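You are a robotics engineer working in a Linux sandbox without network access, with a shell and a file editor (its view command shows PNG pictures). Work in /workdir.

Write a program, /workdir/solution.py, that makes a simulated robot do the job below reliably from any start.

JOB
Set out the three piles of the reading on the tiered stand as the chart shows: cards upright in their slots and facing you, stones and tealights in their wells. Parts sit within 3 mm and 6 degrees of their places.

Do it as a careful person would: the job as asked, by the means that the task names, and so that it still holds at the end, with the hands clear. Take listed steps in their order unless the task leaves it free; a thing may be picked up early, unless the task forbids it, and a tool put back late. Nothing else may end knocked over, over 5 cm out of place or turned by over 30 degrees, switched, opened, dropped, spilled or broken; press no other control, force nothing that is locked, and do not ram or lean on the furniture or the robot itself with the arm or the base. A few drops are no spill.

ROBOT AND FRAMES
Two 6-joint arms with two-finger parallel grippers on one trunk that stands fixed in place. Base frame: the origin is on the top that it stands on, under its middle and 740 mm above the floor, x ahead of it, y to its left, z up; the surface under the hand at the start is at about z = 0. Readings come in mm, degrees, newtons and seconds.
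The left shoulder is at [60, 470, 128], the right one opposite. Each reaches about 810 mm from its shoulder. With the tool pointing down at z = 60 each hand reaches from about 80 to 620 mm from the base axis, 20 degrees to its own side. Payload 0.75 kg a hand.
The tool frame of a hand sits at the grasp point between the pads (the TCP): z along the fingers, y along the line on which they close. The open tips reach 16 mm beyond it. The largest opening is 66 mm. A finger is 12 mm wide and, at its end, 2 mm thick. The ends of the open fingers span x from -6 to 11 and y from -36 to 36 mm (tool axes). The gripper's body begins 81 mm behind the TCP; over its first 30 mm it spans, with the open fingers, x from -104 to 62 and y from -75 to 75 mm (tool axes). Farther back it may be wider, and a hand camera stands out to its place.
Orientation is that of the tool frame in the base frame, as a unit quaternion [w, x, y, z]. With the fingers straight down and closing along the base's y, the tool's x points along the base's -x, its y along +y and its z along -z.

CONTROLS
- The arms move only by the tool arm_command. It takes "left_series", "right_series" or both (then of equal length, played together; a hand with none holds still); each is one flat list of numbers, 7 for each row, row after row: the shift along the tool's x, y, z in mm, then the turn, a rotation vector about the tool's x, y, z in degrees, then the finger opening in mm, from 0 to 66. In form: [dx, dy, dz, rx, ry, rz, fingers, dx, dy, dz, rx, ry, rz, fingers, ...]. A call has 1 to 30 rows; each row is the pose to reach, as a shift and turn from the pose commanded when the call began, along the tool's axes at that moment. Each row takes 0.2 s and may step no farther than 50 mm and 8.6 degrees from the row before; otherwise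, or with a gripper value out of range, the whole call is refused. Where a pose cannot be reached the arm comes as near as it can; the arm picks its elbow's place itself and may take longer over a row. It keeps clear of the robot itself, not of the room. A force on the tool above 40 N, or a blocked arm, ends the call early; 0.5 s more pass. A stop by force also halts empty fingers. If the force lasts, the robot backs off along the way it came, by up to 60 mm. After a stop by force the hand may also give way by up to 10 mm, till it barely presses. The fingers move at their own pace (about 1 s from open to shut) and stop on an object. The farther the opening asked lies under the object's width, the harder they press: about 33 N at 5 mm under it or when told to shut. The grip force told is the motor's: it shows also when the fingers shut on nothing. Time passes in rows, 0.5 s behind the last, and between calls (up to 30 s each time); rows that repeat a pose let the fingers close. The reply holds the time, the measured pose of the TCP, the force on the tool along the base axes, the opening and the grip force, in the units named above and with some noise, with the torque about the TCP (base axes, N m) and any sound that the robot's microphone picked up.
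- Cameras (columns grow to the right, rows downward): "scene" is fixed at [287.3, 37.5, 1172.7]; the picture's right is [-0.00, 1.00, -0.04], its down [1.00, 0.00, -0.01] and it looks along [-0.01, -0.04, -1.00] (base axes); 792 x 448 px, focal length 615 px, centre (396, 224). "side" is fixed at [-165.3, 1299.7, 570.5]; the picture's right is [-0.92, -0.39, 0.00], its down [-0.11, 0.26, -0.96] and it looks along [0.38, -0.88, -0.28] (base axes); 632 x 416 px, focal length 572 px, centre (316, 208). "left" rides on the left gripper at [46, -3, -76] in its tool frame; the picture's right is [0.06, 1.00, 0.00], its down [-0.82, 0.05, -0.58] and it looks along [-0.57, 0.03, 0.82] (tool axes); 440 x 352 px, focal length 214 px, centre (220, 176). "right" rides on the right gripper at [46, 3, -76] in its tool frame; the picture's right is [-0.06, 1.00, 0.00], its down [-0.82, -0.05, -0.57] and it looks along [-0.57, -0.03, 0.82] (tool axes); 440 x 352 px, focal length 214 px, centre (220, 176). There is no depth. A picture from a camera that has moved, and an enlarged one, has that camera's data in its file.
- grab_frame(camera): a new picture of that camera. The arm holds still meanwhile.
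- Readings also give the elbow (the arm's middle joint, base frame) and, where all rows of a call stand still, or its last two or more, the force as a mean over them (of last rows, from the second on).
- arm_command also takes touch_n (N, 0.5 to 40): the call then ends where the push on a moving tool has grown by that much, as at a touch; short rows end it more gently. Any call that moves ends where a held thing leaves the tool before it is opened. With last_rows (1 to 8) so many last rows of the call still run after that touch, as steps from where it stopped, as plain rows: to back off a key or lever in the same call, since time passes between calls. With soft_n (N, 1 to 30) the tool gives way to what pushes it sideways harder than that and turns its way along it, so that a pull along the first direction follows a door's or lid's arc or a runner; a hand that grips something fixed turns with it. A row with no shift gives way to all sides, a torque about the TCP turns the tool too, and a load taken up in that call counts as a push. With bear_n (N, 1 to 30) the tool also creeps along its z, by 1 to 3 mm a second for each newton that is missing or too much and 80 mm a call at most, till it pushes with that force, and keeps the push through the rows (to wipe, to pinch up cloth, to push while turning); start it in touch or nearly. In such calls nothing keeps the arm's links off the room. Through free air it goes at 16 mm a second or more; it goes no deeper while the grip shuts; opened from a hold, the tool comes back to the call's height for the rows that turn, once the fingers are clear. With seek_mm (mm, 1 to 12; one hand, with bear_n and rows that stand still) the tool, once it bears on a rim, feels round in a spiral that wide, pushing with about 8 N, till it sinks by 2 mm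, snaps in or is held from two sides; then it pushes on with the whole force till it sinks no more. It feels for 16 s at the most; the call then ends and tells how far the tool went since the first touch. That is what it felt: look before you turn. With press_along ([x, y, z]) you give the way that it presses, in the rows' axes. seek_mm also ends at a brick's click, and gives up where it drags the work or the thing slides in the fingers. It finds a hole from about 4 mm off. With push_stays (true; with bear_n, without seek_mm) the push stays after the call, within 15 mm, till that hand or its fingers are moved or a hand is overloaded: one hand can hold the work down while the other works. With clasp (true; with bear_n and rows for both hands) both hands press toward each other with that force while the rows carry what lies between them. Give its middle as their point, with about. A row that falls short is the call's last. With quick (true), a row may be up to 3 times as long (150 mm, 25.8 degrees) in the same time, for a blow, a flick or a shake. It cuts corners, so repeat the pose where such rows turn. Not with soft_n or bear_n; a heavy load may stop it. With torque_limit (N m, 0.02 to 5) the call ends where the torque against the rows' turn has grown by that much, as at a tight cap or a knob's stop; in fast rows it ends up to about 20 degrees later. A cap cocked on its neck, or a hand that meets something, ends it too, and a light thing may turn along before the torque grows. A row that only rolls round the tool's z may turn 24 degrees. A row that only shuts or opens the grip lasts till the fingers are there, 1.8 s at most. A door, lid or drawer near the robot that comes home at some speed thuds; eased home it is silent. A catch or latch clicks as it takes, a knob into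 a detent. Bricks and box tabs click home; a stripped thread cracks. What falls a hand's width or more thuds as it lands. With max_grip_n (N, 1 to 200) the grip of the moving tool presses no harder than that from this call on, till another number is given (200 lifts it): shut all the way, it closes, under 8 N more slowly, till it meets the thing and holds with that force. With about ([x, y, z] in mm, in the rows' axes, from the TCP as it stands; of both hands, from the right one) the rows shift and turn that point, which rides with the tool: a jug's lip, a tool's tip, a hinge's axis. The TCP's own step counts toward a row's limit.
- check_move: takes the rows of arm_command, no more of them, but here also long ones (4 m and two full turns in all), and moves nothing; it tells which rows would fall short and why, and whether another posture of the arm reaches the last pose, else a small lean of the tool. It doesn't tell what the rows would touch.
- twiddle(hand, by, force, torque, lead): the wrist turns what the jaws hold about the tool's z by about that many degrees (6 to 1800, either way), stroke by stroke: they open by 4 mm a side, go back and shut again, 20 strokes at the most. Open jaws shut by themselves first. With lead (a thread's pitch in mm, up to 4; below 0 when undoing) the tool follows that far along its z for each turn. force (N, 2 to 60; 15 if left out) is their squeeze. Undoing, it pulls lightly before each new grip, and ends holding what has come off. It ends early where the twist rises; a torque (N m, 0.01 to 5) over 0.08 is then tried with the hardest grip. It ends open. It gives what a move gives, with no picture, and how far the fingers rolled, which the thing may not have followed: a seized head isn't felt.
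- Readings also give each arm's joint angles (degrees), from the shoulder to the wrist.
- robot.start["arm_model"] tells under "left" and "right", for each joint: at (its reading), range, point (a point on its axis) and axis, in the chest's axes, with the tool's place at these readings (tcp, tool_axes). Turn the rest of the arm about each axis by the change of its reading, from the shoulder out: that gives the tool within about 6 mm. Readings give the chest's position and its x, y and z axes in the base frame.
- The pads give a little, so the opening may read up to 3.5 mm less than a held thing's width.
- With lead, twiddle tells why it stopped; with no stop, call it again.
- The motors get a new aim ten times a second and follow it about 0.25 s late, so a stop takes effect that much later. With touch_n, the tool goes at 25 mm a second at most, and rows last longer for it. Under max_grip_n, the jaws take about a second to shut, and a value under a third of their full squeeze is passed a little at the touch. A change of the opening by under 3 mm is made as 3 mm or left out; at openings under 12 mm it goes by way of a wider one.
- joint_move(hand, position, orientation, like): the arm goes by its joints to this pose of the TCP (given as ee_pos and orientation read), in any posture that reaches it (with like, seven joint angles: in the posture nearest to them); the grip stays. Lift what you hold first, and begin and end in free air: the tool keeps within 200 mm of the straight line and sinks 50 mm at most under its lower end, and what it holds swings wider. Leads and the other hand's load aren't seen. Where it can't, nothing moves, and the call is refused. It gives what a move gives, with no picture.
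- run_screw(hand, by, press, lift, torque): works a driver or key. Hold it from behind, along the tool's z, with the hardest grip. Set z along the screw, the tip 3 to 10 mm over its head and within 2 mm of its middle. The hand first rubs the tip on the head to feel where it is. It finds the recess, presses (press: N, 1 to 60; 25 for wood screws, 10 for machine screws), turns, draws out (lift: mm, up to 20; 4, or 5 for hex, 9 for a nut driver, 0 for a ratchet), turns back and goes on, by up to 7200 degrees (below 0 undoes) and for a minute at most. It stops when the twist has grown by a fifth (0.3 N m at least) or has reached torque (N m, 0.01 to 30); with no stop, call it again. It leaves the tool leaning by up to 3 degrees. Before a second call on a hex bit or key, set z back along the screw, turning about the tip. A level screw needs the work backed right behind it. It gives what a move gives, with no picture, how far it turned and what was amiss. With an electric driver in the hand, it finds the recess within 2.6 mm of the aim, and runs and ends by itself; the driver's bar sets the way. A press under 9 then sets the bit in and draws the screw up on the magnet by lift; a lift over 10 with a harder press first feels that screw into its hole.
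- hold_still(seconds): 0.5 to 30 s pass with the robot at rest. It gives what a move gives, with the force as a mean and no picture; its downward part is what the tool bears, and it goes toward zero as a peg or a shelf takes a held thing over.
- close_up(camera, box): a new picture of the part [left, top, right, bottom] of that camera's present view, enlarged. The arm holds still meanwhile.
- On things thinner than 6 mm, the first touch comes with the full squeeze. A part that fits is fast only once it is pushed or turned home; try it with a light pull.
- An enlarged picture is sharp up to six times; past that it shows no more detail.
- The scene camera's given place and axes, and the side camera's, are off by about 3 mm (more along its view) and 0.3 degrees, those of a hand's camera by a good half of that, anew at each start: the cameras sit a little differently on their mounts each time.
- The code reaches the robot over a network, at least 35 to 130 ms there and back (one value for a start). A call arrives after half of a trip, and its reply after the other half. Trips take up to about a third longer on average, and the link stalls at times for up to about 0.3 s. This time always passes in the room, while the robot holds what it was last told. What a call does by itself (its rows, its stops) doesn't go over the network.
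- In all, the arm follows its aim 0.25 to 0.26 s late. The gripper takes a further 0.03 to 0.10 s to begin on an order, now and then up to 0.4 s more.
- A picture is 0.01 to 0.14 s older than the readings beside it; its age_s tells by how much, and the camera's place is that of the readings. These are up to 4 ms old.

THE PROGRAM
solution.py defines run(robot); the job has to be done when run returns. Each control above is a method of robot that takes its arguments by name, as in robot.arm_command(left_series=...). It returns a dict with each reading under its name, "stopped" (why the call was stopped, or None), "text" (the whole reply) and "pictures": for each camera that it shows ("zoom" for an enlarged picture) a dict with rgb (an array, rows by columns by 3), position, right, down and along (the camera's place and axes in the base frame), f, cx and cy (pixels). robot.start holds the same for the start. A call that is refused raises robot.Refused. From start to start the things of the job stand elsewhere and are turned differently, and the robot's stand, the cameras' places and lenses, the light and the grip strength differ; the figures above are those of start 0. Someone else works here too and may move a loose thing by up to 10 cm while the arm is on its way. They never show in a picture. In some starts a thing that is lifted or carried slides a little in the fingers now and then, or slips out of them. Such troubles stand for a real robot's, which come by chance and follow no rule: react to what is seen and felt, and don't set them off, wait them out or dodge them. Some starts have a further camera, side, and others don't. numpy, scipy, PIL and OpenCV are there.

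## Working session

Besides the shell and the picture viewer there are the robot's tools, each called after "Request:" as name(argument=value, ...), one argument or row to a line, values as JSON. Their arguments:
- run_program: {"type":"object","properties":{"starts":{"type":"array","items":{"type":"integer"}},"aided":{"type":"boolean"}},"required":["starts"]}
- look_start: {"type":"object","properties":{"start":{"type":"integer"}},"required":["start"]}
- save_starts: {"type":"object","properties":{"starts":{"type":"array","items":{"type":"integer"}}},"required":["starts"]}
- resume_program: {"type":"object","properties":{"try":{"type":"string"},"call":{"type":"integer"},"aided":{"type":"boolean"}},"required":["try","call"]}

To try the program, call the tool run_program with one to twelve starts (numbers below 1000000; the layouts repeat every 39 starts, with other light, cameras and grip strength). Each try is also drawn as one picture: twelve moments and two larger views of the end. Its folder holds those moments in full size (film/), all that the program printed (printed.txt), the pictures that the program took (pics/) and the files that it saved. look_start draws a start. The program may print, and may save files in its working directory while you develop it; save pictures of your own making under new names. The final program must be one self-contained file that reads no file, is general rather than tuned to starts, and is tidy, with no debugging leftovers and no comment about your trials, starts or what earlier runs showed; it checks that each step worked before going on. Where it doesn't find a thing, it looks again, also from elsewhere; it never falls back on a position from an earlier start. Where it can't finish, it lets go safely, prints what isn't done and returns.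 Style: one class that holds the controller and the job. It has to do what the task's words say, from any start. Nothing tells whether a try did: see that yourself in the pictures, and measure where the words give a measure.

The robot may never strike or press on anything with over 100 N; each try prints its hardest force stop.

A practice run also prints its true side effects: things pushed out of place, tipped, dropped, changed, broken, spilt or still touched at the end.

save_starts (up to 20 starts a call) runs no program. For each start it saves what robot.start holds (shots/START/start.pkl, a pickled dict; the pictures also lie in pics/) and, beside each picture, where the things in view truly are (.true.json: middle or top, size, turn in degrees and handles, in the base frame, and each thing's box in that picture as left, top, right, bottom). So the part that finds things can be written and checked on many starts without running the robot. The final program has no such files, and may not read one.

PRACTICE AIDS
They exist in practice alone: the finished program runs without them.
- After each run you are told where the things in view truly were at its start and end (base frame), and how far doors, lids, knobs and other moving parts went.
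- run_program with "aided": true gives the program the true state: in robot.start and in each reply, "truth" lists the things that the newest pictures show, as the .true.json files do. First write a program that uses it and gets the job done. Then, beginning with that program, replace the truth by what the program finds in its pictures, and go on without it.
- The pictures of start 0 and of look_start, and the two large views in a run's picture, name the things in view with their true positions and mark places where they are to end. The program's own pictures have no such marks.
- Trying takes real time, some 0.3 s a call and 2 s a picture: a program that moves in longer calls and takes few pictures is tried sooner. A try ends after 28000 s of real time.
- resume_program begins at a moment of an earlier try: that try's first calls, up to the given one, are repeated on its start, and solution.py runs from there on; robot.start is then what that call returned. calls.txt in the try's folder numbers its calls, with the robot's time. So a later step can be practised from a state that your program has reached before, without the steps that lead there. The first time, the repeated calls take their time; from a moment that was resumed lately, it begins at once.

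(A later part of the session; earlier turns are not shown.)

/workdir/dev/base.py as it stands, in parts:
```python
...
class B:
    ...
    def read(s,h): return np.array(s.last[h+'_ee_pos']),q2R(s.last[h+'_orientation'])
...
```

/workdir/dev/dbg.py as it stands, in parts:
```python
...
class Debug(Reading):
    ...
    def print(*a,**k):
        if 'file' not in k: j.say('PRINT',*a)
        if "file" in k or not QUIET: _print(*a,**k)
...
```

```bash
cd /workdir; cat src/d_motion.py
```

```text
# --------------------------------------------------------------------------
# The controller and the job

# What is unknown about an arm, and by how much: joint offsets, shoulder place,
# camera mount (shift, turn) and how the joints give under their load.
UNKNOWNS = np.r_[1.5, 1.5, 1.5, 3, 3, 3, 8, 8, 4, 1.5, 1.5, 1.5, 0.2, 0.2, 0.2,
                 0.01, 0.35, 0.3, 0.2, 0.2, 0.01]
# Lines of sight of a hand's camera, in tool axes: over the open fingers, and between them.
SIGHTS = unit([(-0.16, 0.0, 1.0), (-0.36, 0.0, 1.0)])
# Seen from aslant, a card seems this much nearer along its width than it is.
SIDE_VIEW_BIAS = 0.8
# Rough mm of hand travel for a degree of each joint.
TRAVEL = np.array([8.0, 8.0, 6.0, 4.0, 4.0, 3.0])
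# Handling: the middle of the pads in the tool's frame, where they take a thing,
# how far the fingers open beyond it, and how high it is lifted.
PAD, FINGERTIP = np.array([1.0, 0.0, 8.0]), 16.0
GRIP_HEIGHT = {"card": CARD_HEIGHT - 14, "stone": 21.0, "tealight": 15.0}
OPEN_WIDTHS = {"card": 16.0, "stone": 44.0, "tealight": 54.0}
LET_GO_WIDTHS = {"card": 18.0, "stone": 40.0, "tealight": 50.0}
PICK_RISE, PUT_RISE = 45.0, 28.0
HAND_OVER_WIDTH = 26.0
# Where else to try, ahead and to the left, when a thing comes down on the rim of its place.
SEARCH = [(0, 0), (0, 0), (2, 0), (-2, 0), (0, 2.5), (0, -2.5), (2, 3), (-2, -3), (2, -3), (-2, 3),
          (3.5, 0), (-3.5, 0)]
# The most tilt that a thing shows when it sits in its place.
SEATED_TILTS = {"card": 1.3, "stone": 9.0, "tealight": 4.5}
# Seconds within which a card that is not quite plumb sinks into a plain lean.
SETTLING_TIME = 210.0
# What it costs, in the planner's units, to set a thing down on the way.
STOPOVER_COST = 7.0


class Reading:
    """Drives both arms and lays out the reading."""

    def __init__(self, robot):
        self.robot = robot
        self.arms = [self.new_arm(name, side) for name, side in (("left", 1), ("right", -1))]
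        self.stand = self.chart = self.scene_pose = self.landmarks = None
        self.things, self.racks, self.greys = [], [], {}
        self.surveyed = False
        self.random = np.random.default_rng(0)
        self.take(robot.start)
        for arm in self.arms:
            arm.mount = invert(arm.read) @ given_pose(robot.start["pictures"][arm.name])
            arm.asked = min(max(arm.width, 0.0), WIDEST)

    def new_arm(self, name, side):
        start = self.robot.start
        shoulder = np.add(start["chest position"], start["arm_model"][name]["point"][1])
        return Record(name=name, side=side, base=shoulder, shoulder=shoulder, held=None,
                      error=np.zeros(len(UNKNOWNS)), sightings=[], command=None,
                      goal=None, lean=np.zeros(6), adrift=True)

    def other(self, arm):
        return self.arms[arm is self.arms[0]]

    # ---- readings

    def take(self, reply):
        """Keep the readings of a reply."""
        self.time = reply["t"]
        for arm in self.arms:
            if arm.name + "_ee_pos" in reply:
                w, x, y, z = reply[arm.name + "_orientation"]
                arm.read = frame(reply[arm.name + "_ee_pos"],
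                                 Rotation.from_quat([x, y, z, w]).as_matrix())
                arm.joints = reply[arm.name + "_joint angles"]
                arm.width, arm.squeeze = reply[arm.name + "_width"], reply[arm.name + "_grip_force"]
            self.correct(arm)
        return reply

    def correct(self, arm):
        """Work out an arm's true angles and tool pose from its readings."""
        arm.read_q = inverse(arm.base, arm.read)
        arm.shoulder = arm.base + arm.error[6:9]
        arm.q = arm.read_q + self.offsets(arm.error, arm.read_q)
        arm.tool = forward(arm.shoulder, arm.q)

    @staticmethod
    def offsets(error, q):
        return error[:6] + error[15:] * joint_loads(q)

    def camera_pose(self, arm, error, read_q):
        tool = forward(arm.base + error[6:9], read_q + self.offsets(error, read_q))
        return tool @ nudged(arm.mount, error[9:15])

    # ---- the room

    def hand_balls(self, arm, width=None):
        balls = gripper_balls(arm.width if width is None else width, 6.0)
        if arm.held is None:
            return balls
        return np.vstack([balls, moved_balls(invert(arm.grip), thing_balls(arm.held.kind))])

    def balls_now(self, arm):
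        return arm_balls(arm.shoulder, arm.q[None], self.hand_balls(arm))[0]

    def furniture(self):
        """The solids that block a view."""
        solids = stand_solids(self.stand) if self.stand is not None else []
        if self.chart is not None:
            half = CHART_WIDTH / 2 + 2
            solids.append(solid(self.chart, (0, -half, -12), (12, half, CHART_HEIGHT + 2)))
        return solids + [solid(rack, (-10, -57, -10), (10, 57, RACK_DEPTH)) for rack in self.racks]

    def loose(self, skip=()):
        carried = [arm.held for arm in self.arms]
        return [thing_solid(thing.kind, thing.pose,
                            0.0 if thing.exact or thing.kind == "card" else 5.0)
                for thing in self.things
                if thing.pose is not None and not any(thing is s for s in (*skip, *carried))]

    def blockers(self, skip=()):
        return self.furniture() + self.loose(skip)

    def ground(self):
        """The table and the mat on it."""
        solids = [solid(frame(), (-400, -900, -99), (900, 900, 0))]
        if self.stand is not None:
            solids.append(solid(self.stand, (MAT_FRONT, -MAT_HALF_WIDTH, -9),
                                (MAT_BACK, MAT_HALF_WIDTH, MAT_TOP)))
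        return solids

    def obstacles(self, skip=()):
        world = frame()
        solids = [solid(world, (-52, -52, 0), (52, 52, 1200), True),
                  solid(world, (-400, -52, 0), (0, 52, 1200)),
                  solid(world, (725, -900, 0), (900, 900, 1200)),
                  solid(world, (-400, -900, 0), (900, -620, 1200)),
                  solid(world, (-400, 790, 0), (900, 900, 1200))]
        solids += [solid(frame(arm.shoulder * [1, 1, 0]), (-r, -r, 0), (r, r, top), True)
                   for arm in self.arms for r, top in ((112, 22), (62, 170))]
        return solids + self.ground() + self.blockers(skip) + self.unexplored(skip)

    def unexplored(self, wanted):
        """Room that counts as filled: the table's far ends, unless a wanted thing lies
        there, and wherever the chart and the cards may be while they are not yet found."""
        solids = []
        if self.chart is None:
            solids.append(solid(frame((490, 0, 0), turn(1, 25.0)), (0, -420, 0), (99, 420, 320)))
        if not self.surveyed:
            return solids + [solid(frame(), (150, -560, 0), (520, 560, 160))]
        for side in (-1, 1):
            end = solid(self.stand @ frame((160, side * 660, 0)), (-160, -140, 0), (160, 140, 72))
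            spots = [[(*thing.pose[:3, 3], 30)] for thing in wanted if thing.pose is not None]
            if not spots or clearance(np.array(spots), [end]).min() > 0:
                solids.append(end)
        return solids

    def gaps(self, arm, q, hand_balls, solids):
        """An arm's clearance from the solids and the other arm, at each row of angles."""
        balls, other = arm_balls(arm.shoulder, np.atleast_2d(q), hand_balls), self.other(arm)
        if other.held is not None:
            solids = solids + [thing_solid(other.held.kind, other.tool @ invert(other.grip))]
        return np.minimum(clearance(balls[:, :-3], solids),
                          ball_clearance(balls, self.balls_now(other)) - 8)

    # ---- moving

    def anchor(self, arm, rise=0.0):
        """Make the commanded pose known by naming one outright."""
        arm.adrift = False
        self.assume_command(arm)
        for lift in (rise, 0.0):
            pose = shifted(arm.command, lift * UP)
            x, y, z, w = Rotation.from_matrix(pose[:3, :3]).as_quat().tolist()
            try:
                self.take(self.robot.joint_move(hand=arm.name, position=pose[:3, 3].tolist(),
                                                orientation=[w, x, y, z], like=arm.joints))
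            except self.robot.Refused:
                continue
            arm.command, arm.goal = pose, arm.q
            return

    def assume_command(self, arm):
        arm.command = forward(arm.base, arm.read_q - droop(arm.q))
        arm.goal, arm.lean = arm.q, np.zeros(6)

    def send(self, arm, poses, widths=None):
        """Command some poses in one call."""
        rows = [[*difference(arm.command, pose), width]
                for pose, width in zip(poses, widths or [arm.asked] * len(poses))]
        reply = self.take(self.robot.arm_command(
            **{arm.name + "_series": np.round(rows, 4).ravel().tolist()}))
        arm.command = poses[-1]
        if reply["stopped"] or "out of reach" in reply["text"]:
            for each in self.arms:
                self.assume_command(each)
                each.adrift = True
            raise Trouble(f"the {arm.name} arm was {reply['stopped'] or 'at the end of its reach'}")

    def play(self, arm, path, width=None):
        """Run through rows of true angles, leading each joint by its droop and friction."""
        if arm.adrift:
            self.anchor(arm)
        arm.asked = arm.asked if width is None else float(width)
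        poses = [arm.command]
        for q in path:
            arm.lean = np.clip(0.5 * arm.lean + (q - arm.goal) / 0.08, -1, 1)
            arm.goal = q
            pose = forward(arm.base, q - self.offsets(arm.error, q - arm.error[:6]) - droop(q)
                           + friction(q) * arm.lean)
            step = difference(poses[-1], pose)
            parts = int(max(np.linalg.norm(step[:3]) / 49, np.linalg.norm(step[3:]) / 8.4)) + 1
            poses += [nudged(poses[-1], step * i / parts) for i in range(1, parts)] + [pose]
        for first in range(1, len(poses), 30):
            self.send(arm, poses[first:first + 30])

    @staticmethod
    def eased(length, pace):
        """Shares of a way for each row, starting and ending slowly."""
        rows = int(np.ceil(np.pi / 2 * length / pace)) + 1
        return (1 - np.cos(np.pi * np.arange(1, rows + 1) / rows)) / 2

    def route(self, arm, target, width, margin=14.0):
        """Way points in joint space that keep clear of everything."""
        hand, solids = self.hand_balls(arm, max(width, arm.width)), self.obstacles()
        ends = np.array([arm.q, target])
        nodes = [ends]
        tools = forward(arm.shoulder, ends)
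        nodes += [inverse(arm.shoulder, shifted(tools, rise * UP)) for rise in (35, 80, 140)]
        blend = self.random.uniform(-0.1, 1.1, (90, 1))
        nodes.append(ends[0] + blend * (ends[1] - ends[0]) + [0, -12, 0, 0, 0, 0]
                     + self.random.normal(size=(90, 6)) * [12, 14, 18, 10, 10, 10])
        nodes = np.vstack(nodes)
        usable = in_range(nodes) & (self.gaps(arm, nodes, hand, solids) > margin)
        usable[:2] = True
        nodes = nodes[usable]
        end_gaps = self.gaps(arm, ends, hand, solids)
        lengths = np.linalg.norm((nodes[:, None] - nodes) * TRAVEL, axis=-1)
        costs, checked = lengths + 120, np.zeros(lengths.shape, bool)
        for _ in range(250):
            _, before = dijkstra(costs, indices=1, return_predecessors=True)
            if before[0] < 0:
                break
            way = [0]
            while way[-1] != 1:
                way.append(before[way[-1]])
            for i, j in zip(way, way[1:]):
                if checked[i, j]:
                    continue
                q = np.linspace(nodes[i], nodes[j], int(lengths[i, j] / 14) + 2)
                away = np.linalg.norm((q[:, None] - ends) * TRAVEL, axis=-1)
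                wanted = np.minimum(margin, (end_gaps - 2 + 0.1 * away).min(1))
                if (self.gaps(arm, q, hand, solids) < wanted).any():
                    costs[i, j] = costs[j, i] = 0
                    break
                checked[i, j] = checked[j, i] = True
            else:
                return nodes[way]
        if margin > 8:
            return self.route(arm, target, width, margin - 3)
        raise Trouble(f"the {arm.name} arm finds no free way")

    def travel(self, arm, target, width=None):
        """Go through free air to these joint angles."""
        width = arm.asked if width is None else width
        way, path = self.route(arm, target, width), []
        for a, b in zip(way, way[1:]):
            poses = forward(arm.shoulder, np.linspace(a, b, 6))
            steps = np.array([difference(*pair) for pair in zip(poses, poses[1:])])
            length = max(np.linalg.norm(steps[:, :3], axis=1).sum(),
                         5.5 * np.linalg.norm(steps[:, 3:], axis=1).sum())
            path += list(a + self.eased(length, 44)[:, None] * (b - a))
        self.play(arm, path, width)
        if np.linalg.norm((arm.q - target) * TRAVEL) > 12:
            self.anchor(arm)
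            self.play(arm, np.linspace(arm.q, target, 4)[1:])

    def line(self, arm, start, end, pace):
        """Rows of joint angles for a straight way between two tool poses."""
        step = difference(start, end)
        length = max(np.linalg.norm(step[:3]), 3 * np.linalg.norm(step[3:]))
        return inverse(arm.shoulder, np.array([nudged(start, share * step)
                                               for share in self.eased(length, pace)]))

    def glide(self, arm, pose, pace=14.0, width=None):
        """Go straight to a tool pose."""
        self.play(arm, self.line(arm, forward(arm.shoulder, arm.goal), pose, pace), width)

    def shift(self, arm, step, aside=0.0):
        """Go straight on by a step from where the tool is, keeping its trim."""
        path = self.line(arm, arm.tool, shifted(arm.tool, step), 5.0)
        self.play(arm, path + arm.goal - arm.q + aside)

    @staticmethod
    def wrist_step(arm, pose, point, within):
        """A step of the joints that brings a point of the tool's frame plumb over where it is
        in that tool pose, or None if it is there.  The big joints stick and jump, so this is
        left to the wrist."""
        def misses(q):
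            tool = forward(arm.shoulder, q)
            return np.r_[(place(tool, point) - place(pose, point))[:2] / within,
                         rotation_vector(tool[:3, :3] @ pose[:3, :3].T)[2] / 1.2]

        miss = misses(arm.q)
        if np.linalg.norm(miss) < 1:
            return None
        slopes = np.transpose([misses(arm.q + d) - miss for d in 0.01 * np.eye(6)[3:]]) / 0.01
        step = np.linalg.solve(slopes.T @ slopes + 0.05 * np.eye(3), -slopes.T @ miss)
        return np.r_[0, 0, 0, np.clip(0.7 * step, -2, 2)]

    def trim(self, arm, pose, point, within=0.8):
        """Bring a point of the tool's frame plumb over where it is in that tool pose."""
        arm.goal = np.r_[arm.q[:3], arm.goal[3:]]
        for attempt in range(5):
            step = self.wrist_step(arm, pose, point, within * (1 + 0.15 * attempt))
            if step is None:
                break
            self.play(arm, [arm.goal + step])

    def set_fingers(self, arm, *widths):
        """Move the fingers to each of these openings in turn."""
        if arm.adrift:
            self.anchor(arm)
        arm.asked = widths[-1]
        self.send(arm, [arm.command] * (len(widths) + 1), [*widths, arm.asked])

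    def mean_squeeze(self, arm):
        return np.mean([self.take(self.robot.hold_still(seconds=0.5))[arm.name + "_grip_force"]
                        for _ in range(4)])

    def relax(self, arm):
        """Stop pressing on whatever the hand touches."""
        arm.goal, arm.lean = arm.q, np.zeros(6)
        self.play(arm, [arm.goal])

    def park(self, arm):
        rest = np.array([-8.0 * arm.side, -28, 105, 0, 100, -8.0 * arm.side])
        if np.abs(arm.q - rest).max() > 6:
            self.travel(arm, rest)
```

```bash
cd /workdir; cat src/e_look.py
```

```text
    # ---- looking

    def view(self, picture, arm):
        pose = self.camera_pose(arm, arm.error, arm.read_q) if arm else self.scene_pose
        balls = [arm_balls(a.shoulder, a.q[None], gripper_balls(a.width))[0] for a in self.arms]
        view = make_view(picture, given_pose(picture) if pose is None else pose, np.vstack(balls))
        view.camera = arm.name if arm else "scene"
        return view

    def look(self, arm=None):
        """A picture from an arm's camera, or else from the scene camera."""
        camera = arm.name if arm else "scene"
        return self.view(self.robot.grab_frame(camera=camera)["pictures"][camera], arm)

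    def zoom(self, arm, points, most=6.0):
        """An enlarged picture of the part of a camera's view that holds these points."""
        camera = arm.name if arm else "scene"
        whole = self.view(self.robot.start["pictures"][camera], arm)
        pixels = np.clip(project(whole, np.asarray(points, float)), 0, whole.size)
        scale = np.clip((np.ptp(pixels, axis=0) / whole.size).max(), 1 / most, 1)
        size = np.ceil(scale * whole.size / 2) * 2
        corner = np.clip((pixels.min(0) + pixels.max(0) - size) // 2, 0, whole.size - size)
        box = np.r_[corner, corner + size].astype(int).tolist()
        view = self.view(self.robot.close_up(camera=camera, box=box)["pictures"]["zoom"], arm)
        view.zoom = view.f / whole.f
        return view

    def vantage(self, arm, points, wishes, distances, yaws=range(-180, 180, 30), skip=()):
        """Joint angles from which the camera has these points in plain view, or None.

        wishes are directions to look in and distances how far off, the best first.
        """
        points = np.atleast_2d(points)
        rank, distance, yaw, aim = [a.ravel() for a in np.meshgrid(
            range(len(wishes)), np.array(distances, float), yaws, range(len(SIGHTS)))]
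        sight = unit(wishes)[rank]
        axes = pointing_down(yaw)
        axes = swing((axes @ SIGHTS[aim, :, None])[..., 0], sight) @ axes
        eyes = (points.min(0) + points.max(0)) / 2 - distance[:, None] * sight
        tools = frame(eyes - axes @ arm.mount[:3, 3], axes)
        q = inverse(arm.shoulder, tools)
        cost = (np.minimum(0.4 * rank, 0.8 + 0.1 * rank) + np.abs(distance - distances[0]) / 80
                + np.linalg.norm((q - arm.q) * TRAVEL, axis=1) / 700 + 0.3 * aim
                + np.maximum(0, 45 - q[:, 2]) / 30)
        usable = np.flatnonzero(in_range(q))
        if len(usable):
            gaps = self.gaps(arm, q[usable], self.hand_balls(arm, WIDEST), self.obstacles())
            usable = usable[gaps > 16]
        view = self.view(self.robot.start["pictures"][arm.name], arm)
        blockers, others = self.blockers(skip), self.balls_now(self.other(arm))
        own, best = gripper_balls(WIDEST), (np.inf, None)
        for i in usable[np.argsort(cost[usable])]:
            if cost[i] > best[0]:
                break
            view.pose = tools[i] @ arm.mount
            view.balls = np.vstack([others, moved_balls(tools[i], own)])
            missed = 1 - (seen(view, points, blockers) & in_picture(view, points, 12)).mean()
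            if missed < 0.7 and cost[i] + 12 * missed < best[0]:
                best = cost[i] + 12 * missed, q[i]
        return best[1]

    def face(self, arm, points, wishes, distances, **options):
        """Bring an arm's camera to where it sees these points; False if there is no way."""
        q = self.vantage(arm, points, wishes, distances, **options)
        if q is not None:
            self.travel(arm, q, WIDEST)
        return q is not None

    def ahead(self, *directions):
        """Directions of the stand's frame, in the base frame."""
        return np.array(directions, float) @ self.stand[:3, :3].T

    # ---- calibration

    def steady(self, view, doubt=0.25, also=()):
        """Correct a view's camera pose by what it shows of the stand."""
        fit = resect(view, moved_edges(self.stand, stand_edges()), self.blockers() + list(also),
                     doubt)
        self.fitted("stand", view, None, fit)
        if fit.count >= 12 and fit.share > 0.45:
            view.pose = fit.pose
        return fit

    def sight_stand(self, arm):
        """Find the stand in the arm's picture and refine what is known of the arm."""
        view = self.look(arm)
        fit = self.steady(view, (7.5, 3, 3, 1.5, 1)[min(len(arm.sightings), 4)])
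        if fit.count < 50 or fit.share < 0.5:
            return None
        slack = np.diag(np.square([0.2] * 3 + [0.05] * 3))
        spread = np.linalg.inv(fit.information / 2 + 1e-6 * np.eye(6)) + slack
        arm.sightings.append(Record(read_q=arm.read_q, pose=fit.pose,
                                    weight=np.linalg.cholesky(np.linalg.inv(spread)).T))

        def misses(error):
            parts = [s.weight @ difference(s.pose, self.camera_pose(arm, error, s.read_q))
                     for s in arm.sightings]
            return np.concatenate([part / (1 + part @ part / 40) ** 0.25 for part in parts]
                                  + [error / UNKNOWNS])

        before = arm.q
        arm.error = least_squares(misses, arm.error, x_scale=UNKNOWNS, max_nfev=25).x
        self.correct(arm)
        arm.goal = arm.goal + arm.q - before
        return view

    def calibrate(self, arm):
        """Look at the stand from many postures, to learn where the arm truly is."""
        side, views = arm.side, []
        forth, across = self.ahead((1, 0, 0), (0, -side, 0))
        postures = [((-10, 60), 0.2 * across, 330, 0), ((0, 110), 0.1 * across, 270, -80),
                    ((0, 110), 0.3 * across, 270, 80), ((0, -60), 0.9 * across, 280, 90),
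                    ((0, -20), 0.6 * across, 260, -90), ((0, 60), 0.7 * forth, 270, 0),
                    ((-30, 130), -0.3 * forth, 260, -30), ((-20, -90), 1.3 * across, 260, -90)]
        for attempt in range(2):
            for (x, y), slant, distance, yaw in postures:
                wishes = [slant + more * across - UP for more in (0, 0.2, 0.45, 0.8)]
                if self.face(arm, place(self.stand, (x, side * y, 70)), wishes,
                             distance + 25 * attempt + np.array([0, 30, 60]), yaws=[side * yaw]):
                    views.append(self.sight_stand(arm))
            views = [view for view in views if view is not None]
            if len(views) >= 6:
                break
        if len(views) < 4:
            raise Trouble(f"the {arm.name} camera cannot make out the stand")
        self.learn_grey(views)

    def learn_grey(self, views):
        """Take a camera's colour cast from the grey mat."""
        points = plan_grid(np.arange(-108, 150, 8.0), np.arange(-280, 280, 8.0), MAT_TOP)
        points, solids = place(self.stand, points.reshape(-1, 3)), stand_solids(self.stand)
        points = points[clearance(np.c_[points, np.full(len(points), 6.0)][:, None], solids) > 0]
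        self.greys[views[0].camera] = hue(np.vstack(
            [colours_at(view, points)[seen(view, points, solids)] for view in views]))

    # ---- the survey

    def survey(self):
        """Find the stand and the chart, read the chart, and find the cards and parts."""
        for arm in self.arms:
            self.anchor(arm, 30.0)
        for arm in self.arms:
            self.park(arm)
            for width in (OPEN_WIDTHS["card"], 0.0) * 2:
                self.set_fingers(arm, width)
            arm.idle_squeeze = self.mean_squeeze(arm)
            self.set_fingers(arm, WIDEST)
        self.find_furniture()
        for arm in self.arms:
            self.calibrate(arm)
            if not self.things:
                self.read_chart(arm)
            if self.things:
                self.find_cards(arm, arm.side, 0)
            self.park(arm)
        if not self.things:
            raise Trouble("the chart cannot be read")
        for attempt in range(4):
            for arm in self.arms:
                if self.missing(cards=True):
                    self.find_cards(arm, arm.side if attempt < 3 else -arm.side, attempt)
                    self.park(arm)
        self.surveyed = True
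        self.find_parts()

    def missing(self, cards):
        return [thing for thing in self.things
                if thing.pose is None and (thing.kind == "card") == cards]

    def find_furniture(self):
        for _ in range(3):
            view = self.look()
            stand, fit = find_stand(view)
            view.pose = stand @ invert(fit.pose) @ view.pose
            chart = find_chart(view, stand)
            if fit.share > 0.55 and chart.share > 0.5:
                self.stand, self.chart, self.scene_pose = stand, chart.pose, view.pose
                self.learn_grey([view])
                view, fit = self.fit_stand(stand, stand_edges())
                view.pose = self.scene_pose = stand @ invert(fit.pose) @ view.pose
                self.landmarks = landmarks(view, stand)
                return
            for arm in self.arms:
                self.travel(arm, arm.q + [6 * arm.side, -8, 0, 0, 0, 0])
        raise Trouble("the stand or the chart is not to be seen")

    def fit_stand(self, guess, edges):
        """An enlarged picture from the scene camera, and the fit of the stand in it."""
        view = self.zoom(None, place(guess, box_corners((0, 0, 45), (120, 192, 38))))
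        solids = stand_solids(guess) + [
            thing_solid(thing.kind, guess @ invert(self.stand) @ thing.pose, 5.0)
            for thing in self.things if thing.pose is not None]
        fit = fit_edges([view], edges, guess, (6, 6, 0.01, 0.01, 0.01, 2),
                        view.zoom * np.array([4, 3, 2, 2]), solids, 0.7 * view.zoom ** 0.5)
        self.fitted("scene", view, None, fit)
        return view, fit

    def follow_stand(self):
        """The mat slides easily: see where it is now, with the stand and all else on it."""
        _, fit = self.fit_stand(self.stand, self.landmarks)
        if fit.share < 0.78:
            _, elsewhere = self.fit_stand(find_stand(self.look())[0], self.landmarks)
            fit = elsewhere if elsewhere.count > fit.count else fit
        if fit.share < 0.55 or fit.count < 50:
            return
        move = fit.pose @ invert(self.stand)
        for thing in self.things:
            thing.goal.pose = move @ thing.goal.pose
            if thing.pose is not None and self.inset(middle_of(thing.kind, thing.pose)) > 0:
                thing.pose = move @ thing.pose
        self.stand, self.racks = fit.pose, [move @ rack for rack in self.racks]

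    def inset(self, point):
        """How far within the mat's rim a point lies."""
        x, y, _ = place(invert(self.stand), point)
        return min(x - MAT_FRONT, MAT_BACK - x, MAT_HALF_WIDTH - abs(y))

    def on_stand(self, point):
        x, y, _ = place(invert(self.stand), point)
        return STAND_FRONT < x < STAND_BACK and abs(y) < STAND_HALF_WIDTH

    def read_chart(self, arm):
        """Learn from the chart which card and which parts go where."""
        faces, spots = {}, {}
        for attempt in range(3):
            for piles in ((0, 1, 2),) if attempt == 0 else ((0,), (1,), (2,)):
                if all((step, pile) in faces and (kind, pile) in spots
                       for pile in piles for step in range(3) for kind in WELLS):
                    continue
                ys = [CHART_COLUMNS[pile] + y for pile in piles for y in (24, -24)]
                points = place(self.chart, [(-2, y - 45 * (z < 50), z) for y in ys
                                            for z in (25, 60, 160, 260)])
                wishes = self.ahead(*[(1, -arm.side * k, -0.6 - 0.3 * attempt)
                                      for k in (0.2, 0.4, 0.6, 0.9)])
                if not self.face(arm, points, wishes, (380, 430, 480, 330)):
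                    continue
                fit = fit_edges([self.look(arm)], chart_edges(), self.chart, (9, 9, 6, 1, 1, 2),
                                (12, 8, 6, 4, 3, 2), tolerance=1.0)
                if fit.share > 0.55:
                    self.chart = fit.pose
                    self.read_piles(arm, piles, faces, spots)
        if len(faces) < 9 or len(spots) < 6:
            return
        self.things = [Record(kind="card", name=f"the {STEP_NAMES[step]} card of pile {pile + 1}",
                              face=face, edges=face_edges(face), back_edges=back_edges(),
                              goal=self.slot(step, pile))
                       for (step, pile), face in faces.items()]
        for kind in WELLS:
            names = [key for key in PART_COLOURS if key[1] == kind]
            unlike = [[np.linalg.norm(spots[kind, pile] - PART_COLOURS[key]) for key in names]
                      for pile in range(3)]
            self.things += [Record(kind=kind, colour=names[i][0], goal=self.well(kind, pile),
                                   name=f"the {names[i][0]} {kind} of pile {pile + 1}")
                            for pile, i in zip(*linear_sum_assignment(unlike))]
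        for thing in self.things:
            vars(thing).update(pose=None, exact=False, done=False, plumb=True, fallen=False,
                               let_go=0.0, lost_at=self.stand[:3, 3], false_leads=[])

    def read_piles(self, arm, piles, faces, spots):
        """Add the pictures of some piles' cards and the colours of their parts."""
        views = [self.zoom(arm, place(self.chart, box_corners((0, CHART_COLUMNS[pile] - 22, z),
                                                              (0, 50, half))))
                 for pile in piles for z, half in ((72, 53), (191, 69))]
        fit = fit_chart(views, self.chart)
        for view, pile in product(views, piles if fit.share > 0.6 else ()):
            for step in range(3):
                points = thumbnail_points(fit.pose, step, pile)
                if seen(view, points[::14, ::12].reshape(-1, 3)).all():
                    faces.setdefault((step, pile), sample(view.rgb, project(view, points)))
            for kind, (across, up) in CHART_SPOTS.items():
                y = CHART_COLUMNS[pile]
                ring = place(fit.pose, turn(0, np.arange(0, 360, 30))[:, :, 1] * 6
                             + (0, y + across, up))
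                paper = place(fit.pose, [(0, y - 29 + k, up) for k in (-2, 0, 2)])
                if seen(view, np.vstack([ring, paper])).all():
                    spots[kind, pile] = hue(colours_at(view, ring)) - hue(colours_at(view, paper))

    def find_cards(self, arm, side, attempt):
        """Look for the missing cards in the holders on one side of the stand."""
        middle = self.stand @ frame(((35, -30, 90, 35)[attempt], side * 345, 0))
        points = place(middle, box_corners((0, 0, 135), (115, 55, 18)))
        slants = (0.3, 0.5, 0, -0.3, 0.8) if side == arm.side else (1.0, 1.3, 1.6)
        wishes = self.ahead(*[(1, side * k, -1.3) for k in slants])
        if not self.face(arm, points, wishes, (330, 370, 290, 410, 460)):
            return
        view, cards = self.zoom(arm, points, 1.3), self.missing(cards=True)
        found = find_faces(view, [card.face for card in cards], middle)
        for (score, pose), card in sorted(zip(found, cards), key=lambda pair: -pair[0][0]):
            others = [other.pose for other in self.things if other.pose is not None]
            if score > 0.72 and all(np.linalg.norm((other - pose)[:3, 3] * [1, 0.2, 1]) > 14
                                    for other in others):
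                card.pose = pose
        poses = [None if card.pose is None else
                 self.fit_card(view, card, card.pose, (5, 5, 0.5, 0.2, 0.7, 3), 4)
                 for card in cards]
        for card, pose in zip(cards, poses):
            card.pose, card.exact = pose, pose is not None
            if card.exact:
                self.racks.append(frame(pose[:3, 3], turn(2, heading(pose))))

    def fit_card(self, view, card, pose, spread, reach=8, leans=(0,)):
        """The pose of a card in a view, or None; it is within about spread of this pose."""
        solids, fits = self.blockers([card]), []
        depth = (middle_of("card", pose) - view.pose[:3, 3]) @ view.pose[:3, 2]
        for lean in leans:
            start = nudged(pose, [0, 0, 0, 0, lean, 0])
            _, shift = best_shift(view, moved_edges(start, card.edges), solids, reach)
            fits.append(fit_edges([view], card.edges, pose, spread, (5, 4, 3, 2, 2), solids, 0.9,
                                  start=shifted(start, view.pose[:3, :2] @ shift * depth / view.f)))
        fit = max(fits, key=lambda fit: fit.count)
        self.fitted("card", view, card, fit)
        return fit.pose if fit.share > 0.5 and fit.count >= 20 else None

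    def fitted(self, *what):
        pass

    def see_card(self, arm, card):
        """Measure how a card stands where it was last known, from where the arm's camera is."""
        view = self.look(arm)
        seat, slack = frame(card.pose[:3, 3], turn(2, heading(card.pose))), 3.0
        for step, pile in product(range(3), range(3)):
            slot = self.slot(step, pile).pose
            if np.linalg.norm((seat - slot)[:2, 3]) < 10:
                seat, slack = slot, 0.5
        pose = self.fit_card(view, card, seat, (3, 4, 4, 3, 4, 2), 8, (-4.5, 0, 4.5))
        if pose is not None and abs(pose[2, 3] - seat[2, 3]) < 6 and abs(pose[2, 1]) < 0.04:
            pose = self.fit_card(view, card, seat, (slack, 1.5, 0.5, 0.1, 4, 0.7), 6,
                                 [difference(seat, pose)[4]])
        card.exact = pose is not None
        card.pose = pose if card.exact else card.pose

    def measure_card(self, arm, card):
        """Look at the head of a standing card from close by; whether it is there."""
        self.park(self.other(arm))
        card.exact = False
        points = place(card.pose, [(-3, y, z) for y in (-40, 0, 40) for z in (95, 118, 140)])
        for downs, distances in (((1.4, 2.0, 1.0), (210, 250, 300)), ((0.8, 1.1), (280, 330, 240))):
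            wishes = self.ahead(*[(1, -arm.side * across, -down) for down in downs
                                  for across in (0, 0.5, -0.5, 1.0)])
            if self.face(arm, points, wishes, distances, skip=[card]):
                self.see_card(arm, card)
            if card.exact:
                break
        return card.exact

    # ---- finding a card that has fallen

    def fallen_fits(self, views, card, spots, guesses=()):
        """A card's best fits in views of about these spots, but not where other cards are."""
        self.classify(views[0])
        others = [middle_of("card", other.pose) for other in self.things
                  if other.kind == "card" and other.pose is not None and other is not card]
        guesses = [*guesses] + [pose for spot in spots
                                for pose in guess_fallen(views[0], card, spot)]
        return [fit for fit in fit_fallen(views, card, guesses, self.blockers([card]))
                if fit.count > 60 and fit.share > 0.35
                and -15 < middle_of("card", fit.pose)[2] < 450
                and all(np.linalg.norm(middle_of("card", fit.pose) - other) > 12
                        for other in others)][:3]

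    def measure_fallen(self, arm, card):
        """Look at a fallen card from above and twice from close by; whether it is there."""
        for each in self.arms:
            self.park(each)
        views, fits = [], []
        for camera in (None, arm, arm):
            middle, normal = middle_of("card", card.pose), card.pose[:3, 0]
            if camera is not None:
                points = place(card.pose, face_points()[5::26, 4::22].reshape(-1, 3)) + 4 * UP
                wishes = [wish for wish in fan(-normal * np.sign(normal[2] - 0.2 * normal[0])
                                               - 0.8 * UP)
                          if all(angle_between(wish, middle - view.pose[:3, 3]) > 25
                                 for view in views[:-1])]
                if not self.face(arm, points, wishes, (270, 320, 370), skip=[card]):
                    break
            views.insert(0, self.zoom(camera, box_corners(middle, (85, 85, 30)),
                                      1.5 if camera else 2.5))
            fits = self.fallen_fits(views, card, [middle],
                                    [card.pose] + [fit.pose for fit in fits[1:]])
            if fits and fits[0].share > 0.45:
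                card.pose = fits[0].pose
        for fit in fits[:1]: self.fitted("fallen", views[0], card, fit)
        card.exact = bool(fits) and fits[0].share > 0.45 and fits[0].count > 200
        return card.exact

    def search_card(self, card):
        """Look for a card about where it was lost, then farther off; whether it is found."""
        grid = place(self.stand, plan_grid((-130, 110), range(-440, 441, 220), 0.0).reshape(-1, 3))
        near = card.lost_at * [1, 1, 0]
        spots = sorted(grid, key=lambda spot: np.linalg.norm(spot - near))
        slants = [(0, 0), (0.8, 0), (-0.6, 0.3), (0, 0.9), (0.3, -0.6)]
        leads = []
        for spot, slant in [*product([near], [None] + slants), *product(spots, [None]),
                            *product(spots[:4], slants[:2])]:
            arm, card.pose = self.nearest_arm(frame(spot)), None
            self.park(self.other(arm))
            if slant is None:
                self.park(arm)
                view, heights = self.zoom(None, box_corners(spot + 70 * UP, (180, 180, 0))), [70]
            elif self.face(arm, box_corners(spot + 110 * UP, (50, 50, 0)),
                           fan(self.ahead((slant[0], -arm.side * slant[1], -1))[0]), (340, 390)):
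                view, heights = self.look(arm), [40, 110, 165]
            else:
                continue
            for fit in self.fallen_fits([view], card, spot + np.outer(heights, UP))[:1]:
                self.fitted("lead", view, card, fit)
                if all(np.linalg.norm(difference(lead, fit.pose)) > 15 for lead in leads):
                    card.pose = fit.pose
                    leads.append(fit.pose)
                    if self.measure_fallen(self.nearest_arm(card.pose), card):
                        return True
        card.pose = None
        return False

    def find_card(self, card):
        """Find out where a card is: where it was, in its slot, or fallen."""
        if card.pose is not None and card.fallen:
            if self.measure_fallen(self.nearest_arm(card.pose), card):
                return
        elif card.pose is not None:
            for pose in [card.pose] + [card.goal.pose] * int(self.vacant(card, card.goal)):
                card.pose = pose
                if self.measure_card(self.nearest_arm(pose), card):
                    return
        if not self.search_card(card):
            raise Trouble(f"{card.name} is not to be seen")
        misses = [difference(seat.pose, card.pose) for seat in self.stopovers(card)]
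        card.fallen = all(np.linalg.norm(miss[:3]) > 8 or np.linalg.norm(miss[3:]) > 7
                          for miss in misses)

    # ---- finding the stones and the tealights

    def classify(self, view):
        if not hasattr(view, "classes"):
            covers = [place(card.pose, box_corners((0, 0, 80), (3, 52, 66)))
                      for card in self.things if card.kind == "card" and card.pose is not None]
            covers.append(place(self.chart, box_corners((0, 0, 162), (1, 214, 144))))
            view.classes = colour_classes(view, self.greys[view.camera], covers)

    def blobs(self, view, part):
        self.classify(view)
        return [blob for blob in find_blobs(view, part, self.ground() + stand_solids(self.stand))
                if all(np.linalg.norm(blob.point - lead) > 20 for lead in part.false_leads)]

    def spot_parts(self, view):
        """Give a rough place to each part that is missing or has been moved."""
        for part in self.things:
            if part.kind == "card" or any(part is arm.held for arm in self.arms):
                continue
            blobs = self.blobs(view, part)
            if part.pose is not None:
                middle = middle_of(part.kind, part.pose)
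                if any(np.linalg.norm(project(view, middle) - blob.pixel) * np.linalg.norm(
                        middle - view.pose[:3, 3]) / view.f < 12 for blob in blobs):
                    continue
                gone = seen(view, box_corners(middle + 6 * UP, 6), self.blockers([part])).all()
                blobs = [blob for blob in blobs if gone and blob.flaw < 0.8
                         and np.linalg.norm(blob.point - middle) < 150]
            if blobs and blobs[0].flaw < 1.2:
                part.pose = pose_about(part.kind, blobs[0].point)
                part.exact = part.done = False

    def find_parts(self):
        """Look over the table, from above and then by hand, till no part is missing."""
        self.spot_parts(self.look())
        tour = [(190, 120), (60, 245), (220, 320), (-130, 200), (60, 470), (-150, 30), (170, -20),
                (-60, 450)]
        for (x, y), arm in product(tour, self.arms):
            if not self.missing(cards=False):
                break
            self.park(self.other(arm))
            wishes = self.ahead(*[(a, -arm.side * b, -1) for a, b in
                                  ((0, 0), (0.25, 0), (0, 0.3), (0.3, 0.4), (0.5, 0), (0, 0.8))])
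            if self.face(arm, place(self.stand, box_corners((x, arm.side * y, 20), (60, 60, 0))),
                         wishes, (330, 290, 380)):
                self.spot_parts(self.look(arm))

    def close_views(self, arm, part):
        """Two enlarged views of a part and its neighbours, from well apart."""
        views = []
        for _ in range(3):
            middle = middle_of(part.kind, part.pose)
            wishes = [wish for wish in fan(-UP)
                      if all(angle_between(wish, middle - view.pose[:3, 3]) > 30 for view in views)]
            if len(views) == 2 or not self.face(arm, box_corners(middle + 4 * UP, 9), wishes,
                                                (200, 240, 290), skip=[part]):
                break
            view = self.zoom(arm, box_corners(middle, (50, 50, 10)), 2.3)
            self.spot_parts(view)
            if self.blob_at(view, part, part.pose) is None:
                self.spot_parts(self.look(arm))
            else:
                views.append(view)
        return views

    def blob_at(self, view, part, pose):
        """The blob in a view that stands for a part at about this pose."""
        middle = middle_of(part.kind, pose)
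        pixel, size = project(view, middle), np.linalg.norm(middle - view.pose[:3, 3]) / view.f
        return next((blob for blob in self.blobs(view, part)
                     if np.linalg.norm(blob.pixel - pixel) * size < 25), None)

    def measure_part(self, part):
        """Find a part's exact pose from close by, and its neighbours' too."""
        middle = middle_of(part.kind, part.pose)
        for arm in sorted(self.arms, key=lambda arm: np.linalg.norm(arm.shoulder - middle)):
            self.park(self.other(arm))
            views = self.close_views(arm, part)
            for other in self.things:
                if other.kind != "card" and other.pose is not None and (
                        other is part or not other.exact):
                    blobs = [self.blob_at(view, other, other.pose) for view in views]
                    blobs = [blob for blob in blobs if blob is not None]
                    if len(blobs) == 2 or (blobs and other is part):
                        fit = fit_part(other.kind, blobs, self.blockers([other]))
                        self.fitted("part", blobs[0].view, other, fit)
                        least = 0.55 if other is part else 0.8
                        if fit.share > least and fit.count >= 48 * least * len(blobs):
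                            other.pose, other.exact = self.settled(other, fit.pose, blobs), True
            if part.exact:
                return
            if views:
                part.false_leads.append(middle_of(part.kind, part.pose))
                break
        part.pose = None
        raise Trouble(f"{part.name} is not where it seemed to be")

    def settled(self, part, pose, blobs):
        """A measured pose, set true on the table or the mat where it nearly is."""
        middle, axis = middle_of(part.kind, pose), pose[:3, 2]
        if self.on_stand(middle):
            return pose
        if angle_between(axis, UP) < 8:
            axis, height = UP, HALF_SIZES[part.kind][2]
        elif part.kind == "stone" and abs(axis[2]) < 0.1:
            axis, height = axis * [1, 1, 0], HALF_SIZES[part.kind][0]
        else:
            return pose
        level = MAT_TOP * (self.inset(middle) + middle[2] - height > MAT_TOP / 2)
        if middle[2] - height > level + 6:
            return pose
        resting = pose_about(part.kind, np.r_[middle[:2], level + height], axis)
        upward = np.abs(resting[2, :3])
        return fit_outline(part.kind, [blob.view for blob in blobs], resting,
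                           np.r_[6 * (1 - upward), 4 * upward] + 0.02, self.blockers([part]),
                           4.5, 0.25).pose
```

```bash
cd /workdir; cat runs/032_start1001/printed.txt | cut -c1-220 | head -60; ls runs/032_start1001; wc -l runs/032_start*/calls.txt; cat dev/dbg.py | head -150
```

```text
the right arm was stopped in row 7 (right hand): the held thing left the tool; the commanded pose is now the measured one
the middle card of pile 2 has not come with the hand
the right arm was stopped in row 21 (right hand): the arm was blocked (arm near the robot's body); the commanded pose is now the measured one
Not done: the low card of pile 1
calls.txt
film
film.png
pics
printed.txt
solution.py
  1922 runs/032_start1001/calls.txt
   855 runs/032_start1002/calls.txt
   844 runs/032_start1003/calls.txt
  1009 runs/032_start1004/calls.txt
   872 runs/032_start1005/calls.txt
   922 runs/032_start1006/calls.txt
  1700 runs/032_start1007/calls.txt
  1569 runs/032_start1008/calls.txt
   761 runs/032_start1009/calls.txt
   959 runs/032_start1010/calls.txt
   901 runs/032_start1011/calls.txt
  1026 runs/032_start1012/calls.txt
 13340 total


import pickle, time, traceback
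np.set_printoptions(suppress=True, precision=1, linewidth=200)
TNAMES={'top card of pile 1':'moon card','middle card of pile 1':'heart card','low card of pile 1':'river card','top card of pile 2':'flame card','middle card of pile 2':'sun card','low card of pile 2':'key card',
 'top card of pile 3':'leaf card','middle card of pile 3':'star card','low card of pile 3':'feather card','green stone':'jade marker','pink stone':'rose quartz marker','blue stone':'lapis marker','yellow tealight':'yellow tealight','teal tealight':'teal tealight','pink tealight':'pink tealight'}
def tname(t): return next(v for k,v in TNAMES.items() if k in t.name)
def r1(x): return np.round(np.asarray(x,float),1)
class Debug(Reading):
    limit=4000
    def __init__(s, robot):
        s.log=[]; s.truth={}; s.calls=-1; s.tag=''; s.t0=time.time(); s.notes=open('notes.txt','w'); s.t=0; s.fresh={}
        class Spy:
            start=robot.start; Refused=robot.Refused
            def __getattr__(_,n):
                def f(**k):
                    s.calls+=1
                    if s.t>s.limit: raise KeyError('budget')
                    r=getattr(robot,n)(**k); s.t=r.get('t',s.t)
                    if r.get('pictures'): s.fresh={t['name']:t for t in r.get('truth') or []}; s.truth.update(s.fresh)
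                    if r.get('stopped') or 'out of reach' in r['text'] or 'ound' in r['text'].replace('round',''): s.say('REPLY',r.get('stopped'),[l for l in r['text'].split('\n') if 'ound' in l],r.get('left_joint angles'),r.get('right_joint angles'))
                    return r
                return f
        s.calls=0
        super().__init__(Spy())
    def say(s,*a):
        print(f'[{s.calls} t={s.t:.0f} p{len(s.log)-1}]',*a,file=s.notes,flush=True)
    def view(s, picture, arm):
        v=super().view(picture, arm)
        if not any(picture is p for p in s.robot.start['pictures'].values()):
            pic=dict(picture); pic['rgb']=cv2.imencode('.png',picture['rgb'])[1]
            s.log.append(dict(pic=pic,pose=v.pose.copy(),balls=v.balls.astype(np.float32),camera=v.camera,tag=s.tag,t=s.t,call=s.calls,truth=s.fresh,
               arms=[dict(read_q=a.read_q,error=a.error.copy(),mount=a.mount,base=a.base,tool=a.tool,width=a.width,grip=getattr(a,'grip',None),held=a.held and a.held.name) for a in s.arms],
               things=[dict(name=t.name,kind=t.kind,pose=t.pose,exact=t.exact) for t in s.things],racks=list(s.racks),chart=s.chart,stand=s.stand))
            v.n=len(s.log)-1; v.truth=s.fresh
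        return v
    def anchor(s,arm,*a):
        s.say('ANCHOR',arm.name,r1(arm.q-arm.goal) if arm.goal is not None else ''); super().anchor(arm,*a)
    def hand_over(s,giver):
        s.say('== hand_over from',giver.name,'pad',r1(place(giver.grip,PAD)[1:])); super().hand_over(giver); t=next(a for a in s.arms if a.held is not None); s.say('   now',t.name,'pad',r1(place(t.grip,PAD)[1:]))
    def check_grip(s,arm):
        g=arm.grip; super().check_grip(arm); s.say('== grip changed by',r1(difference(invert(g)@frame(place(g,PAD)),invert(arm.grip)@frame(place(g,PAD)))))
    def fit_stand(s,*a):
        if not hasattr(s,'mat'): s.mat=s.stand
        return super().fit_stand(*a)
    def W(s):
        y0=round(s.mat[1,3]/50)*50
        return frame((291,y0,0))@invert(s.mat)
    def vs(s,thing,pose,truth=None):
        t=(s.fresh if truth is None else truth).get(tname(thing))
        if t is None or pose is None: return 'no truth'
        p=s.W()@pose
        return f"err {r1(middle_of(thing.kind,p)-t['centre'])} tilt {angle_between(p[:3,2],UP):.1f}/{t.get('tilt')}"
    def fitted(s,what,view,thing,fit):
        if what=='scene':
            s.say('   scene',fit.count,round(fit.share,2),np.round(difference(s.mat,fit.pose)[[0,1,5]],2).tolist())
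        elif what=='stand':
            s.say('   steady',view.camera,fit.count,round(fit.share,2),r1(difference(view.pose,fit.pose)))
        else: s.say('   fit',what,tname(thing),view.camera,fit.count,round(fit.share,2),s.vs(thing,fit.pose,view.truth))
    def stage(s,what,arm,*a):
        if what=='plan':
            leg,t=arm,a[0]; s.tag=tname(t)
            if leg is None: s.say('== DONE' if t.done else '== NO PLAN',tname(t),None if t.pose is None else r1(middle_of(t.kind,t.pose)-middle_of(t.kind,t.goal.pose)),None if t.pose is None else r1(angle_between(t.pose[:3,2],UP)),'true',s.off(t)); return
            T=t.pose@leg.grip
            if t.fallen: s.say('== pickup',tname(t),leg.arm.name,round(leg.cost,1),'w',leg.width,'pad',r1(place(leg.grip,PAD)[1:]),'z',T[:3,2].round(2).tolist(),'at',r1(middle_of('card',t.pose)),'tilt',round(angle_between(t.pose[:3,2],UP))); return
            s.say('== plan',tname(t),leg.arm.name,round(leg.cost,1),'goal' if leg.target is t.goal else ('stop',r1(leg.target.pose[:3,3]),r1(leg.target.pose[:3,2])),'z',T[:3,2].round(2).tolist(),'at',r1(middle_of(t.kind,t.pose)),'off',r1(middle_of(t.kind,t.pose)-middle_of(t.kind,t.goal.pose)))
        elif what=='shut': s.say('  shut',arm.width,arm.squeeze,'idle',arm.idle_squeeze)
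        elif what=='gauged': s.say('  gauged foot-goal',r1(difference(arm.held.goal.pose,arm.tool@invert(arm.aim))[:5]),'sq',arm.squeeze)
        elif what=='down': s.downs=getattr(s,'downs',[])+[f'{a[0]:.1f}/{a[1]:.1f}']
        elif what=='seated': s.say('  seated',*s.downs,r1(difference(arm.held.goal.pose,arm.tool@invert(arm.aim))[:5]),'pad',r1(place(invert(arm.held.goal.pose)@arm.tool@invert(arm.aim),(0,0,128))[0])); s.downs=[]
        elif what=='toss': s.say('  toss',a[2],'tip',round(a[3],1),'w',arm.width,'lean',round(difference(a[1],a[0].pose)[4],1),'true',s.off(a[0]))
        elif what=='lifted': s.say('  lifted lag',r1((a[0]-arm.tool)[:3,3]))
        elif what=='lost':
            s.say('  LOST',tname(a[0]),'tool',r1(arm.tool[:3,3]))
        elif what=='lean': s.say('  lean',round(a[1],1),'true',s.off(a[0]))
        elif what=='off':
            s.say('  off true',s.off(a[0]))
    def off(s,t):
        x=s.fresh.get(tname(t))
        return None if x is None else (r1(x['centre']-middle_of(t.kind,s.W()@t.goal.pose)).tolist(),x.get('tilt'))
    def save(s):
        pickle.dump(dict(log=s.log,stand=s.mat,scene_pose=s.scene_pose,greys=s.greys,start=s.robot.start,things=[{k:(vars(v) if k=='goal' else v) for k,v in vars(t).items()} for t in s.things],error=[a.error for a in s.arms]),open('log.pkl','wb'))
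        _print('calls',s.calls,'pics',len(s.log),'t',round(s.t),'real',round(time.time()-s.t0),'cpu',round(time.process_time()))
_print=print; QUIET=True
def debug_run(robot,f):
    global print
    j=Debug(robot)
    def print(*a,**k):
        if 'file' not in k: j.say('PRINT',*a)
        if "file" in k or not QUIET: _print(*a,**k)
    try: f(j)
    except Exception as e: _print('BUDGET' if e.args==('budget',) else traceback.format_exc()[-1200:])
    finally: j.save()
```

```bash
cd /workdir; head -5 runs/032_start1008/calls.txt | cut -c1-250; sed -n 800,830p runs/032_start1008/calls.txt | cut -c1-200; ls runs/032_start1008/pics | wc -l; ls runs/032_start1008/pics | sed -n 300,320p; grep -c hold_still runs/032_start1008/calls.txt
```

```text
1 0.9 s joint_move
2 1.8 s joint_move
3 4.3 s arm_command
4 5.9 s arm_command
5 7.1 s arm_command
800 1207.7 s arm_command
801 1208.5 s arm_command
802 1209.3 s arm_command
803 1210.1 s arm_command
804 1210.9 s arm_command
805 1212.5 s arm_command
806 1212.5 s grab_frame
807 1214.7 s arm_command
808 1214.8 s grab_frame
809 1221.5 s arm_command
810 1222.5 s arm_command
811 1227.2 s arm_command
812 1227.3 s grab_frame
813 1232.0 s arm_command
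814 1234.4 s arm_command
815 1235.2 s arm_command
816 1236.4 s arm_command
817 1237.2 s arm_command
818 1239.6 s arm_command
819 1239.7 s close_up
820 1239.9 s grab_frame
821 1240.1 s close_up
822 1241.3 s arm_command
823 1248.0 s arm_command
824 1248.1 s grab_frame
825 1249.6 s arm_command
826 1249.7 s grab_frame
827 1250.9 s arm_command
828 1251.8 s arm_command
829 1252.6 s arm_command
830 1253.4 s arm_command
648
1537_left.png
1540_right.json
1540_right.png
1542_right.json
1542_right.png
1545_left.json
1545_left.png
1547_left.json
1547_left.png
1549_left.json
1549_left.png
1551_left.json
1551_left.png
1558_zoom.json
1558_zoom.png
1561_right.json
1561_right.png
1563_right.json
1563_right.png
157_zoom.json
157_zoom.png
16
```

```bash
cd /workdir; python3 - <<'E'
import re,glob
# distribution of the leans that stand_up ends on, from the debug notes
import collections
rows=[]
for f in sorted(glob.glob('runs/03[13]_*/notes.txt')):
    L=open(f).read().split('\n')
    n=collections.Counter()
    for l in L:
        m=re.search(r'== plan (\w+) card (left|right) \S+ goal.*off \[(.*)\]',l)
        if m: n[m.group(1)]+=1
    print(f.split('/')[1],dict(n))
E
```

```text
031_start105 {'leaf': 1, 'moon': 1, 'star': 2, 'heart': 1, 'feather': 2, 'flame': 1, 'sun': 1, 'key': 5, 'river': 1}
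031_start108 {'leaf': 2, 'star': 2, 'feather': 2, 'moon': 2, 'flame': 1, 'heart': 2, 'sun': 1, 'key': 1, 'river': 2}
031_start112 {'moon': 1, 'leaf': 2, 'heart': 1, 'star': 1, 'feather': 1, 'flame': 1, 'sun': 1, 'key': 1, 'river': 1}
031_start78 {'moon': 2, 'leaf': 1, 'heart': 1, 'star': 1, 'feather': 1, 'flame': 1, 'sun': 1, 'key': 1, 'river': 1}
031_start81 {'moon': 2, 'leaf': 1, 'heart': 1, 'star': 1, 'feather': 1, 'flame': 1, 'sun': 1, 'key': 1, 'river': 1}
031_start83 {'leaf': 1, 'star': 1, 'feather': 2, 'flame': 1, 'moon': 1, 'heart': 2, 'river': 1, 'sun': 1, 'key': 1}
031_start90 {'moon': 1, 'leaf': 2, 'heart': 2, 'star': 1, 'feather': 1, 'flame': 2, 'sun': 1, 'key': 1, 'river': 1}
031_start91 {'leaf': 1, 'moon': 1, 'star': 2, 'heart': 2, 'feather': 1, 'flame': 1, 'sun': 1, 'key': 3, 'river': 1}
031_start93 {'leaf': 2, 'moon': 1, 'star': 1, 'heart': 1, 'feather': 1, 'flame': 1, 'sun': 1, 'key': 2, 'river': 1}
031_start94 {'moon': 1, 'leaf': 2, 'heart': 2, 'star': 3, 'feather': 1, 'flame': 3, 'sun': 1, 'key': 1, 'river': 1}
031_start96 {'leaf': 1, 'moon': 1, 'star': 1, 'heart': 1, 'feather': 2, 'flame': 6, 'sun': 1, 'key': 1, 'river': 1}
031_start98 {'leaf': 2, 'moon': 1, 'star': 1, 'heart': 1, 'feather': 1, 'flame': 1, 'sun': 4, 'key': 1, 'river': 1}
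033_start1001 {'leaf': 1, 'star': 1, 'feather': 3, 'flame': 2, 'moon': 1, 'heart': 1, 'river': 1, 'sun': 1, 'key': 1}
033_start1002 {'leaf': 1, 'moon': 1, 'star': 2, 'heart': 2, 'feather': 1, 'flame': 1, 'sun': 1, 'key': 1, 'river': 1}
033_start1007 {'moon': 1, 'leaf': 1, 'heart': 2, 'star': 2, 'feather': 2, 'flame': 3, 'sun': 1, 'key': 4, 'river': 1}
033_start1008 {'moon': 1, 'leaf': 1, 'heart': 1, 'star': 1, 'feather': 2, 'flame': 4, 'sun': 2, 'key': 1, 'river': 1}
```

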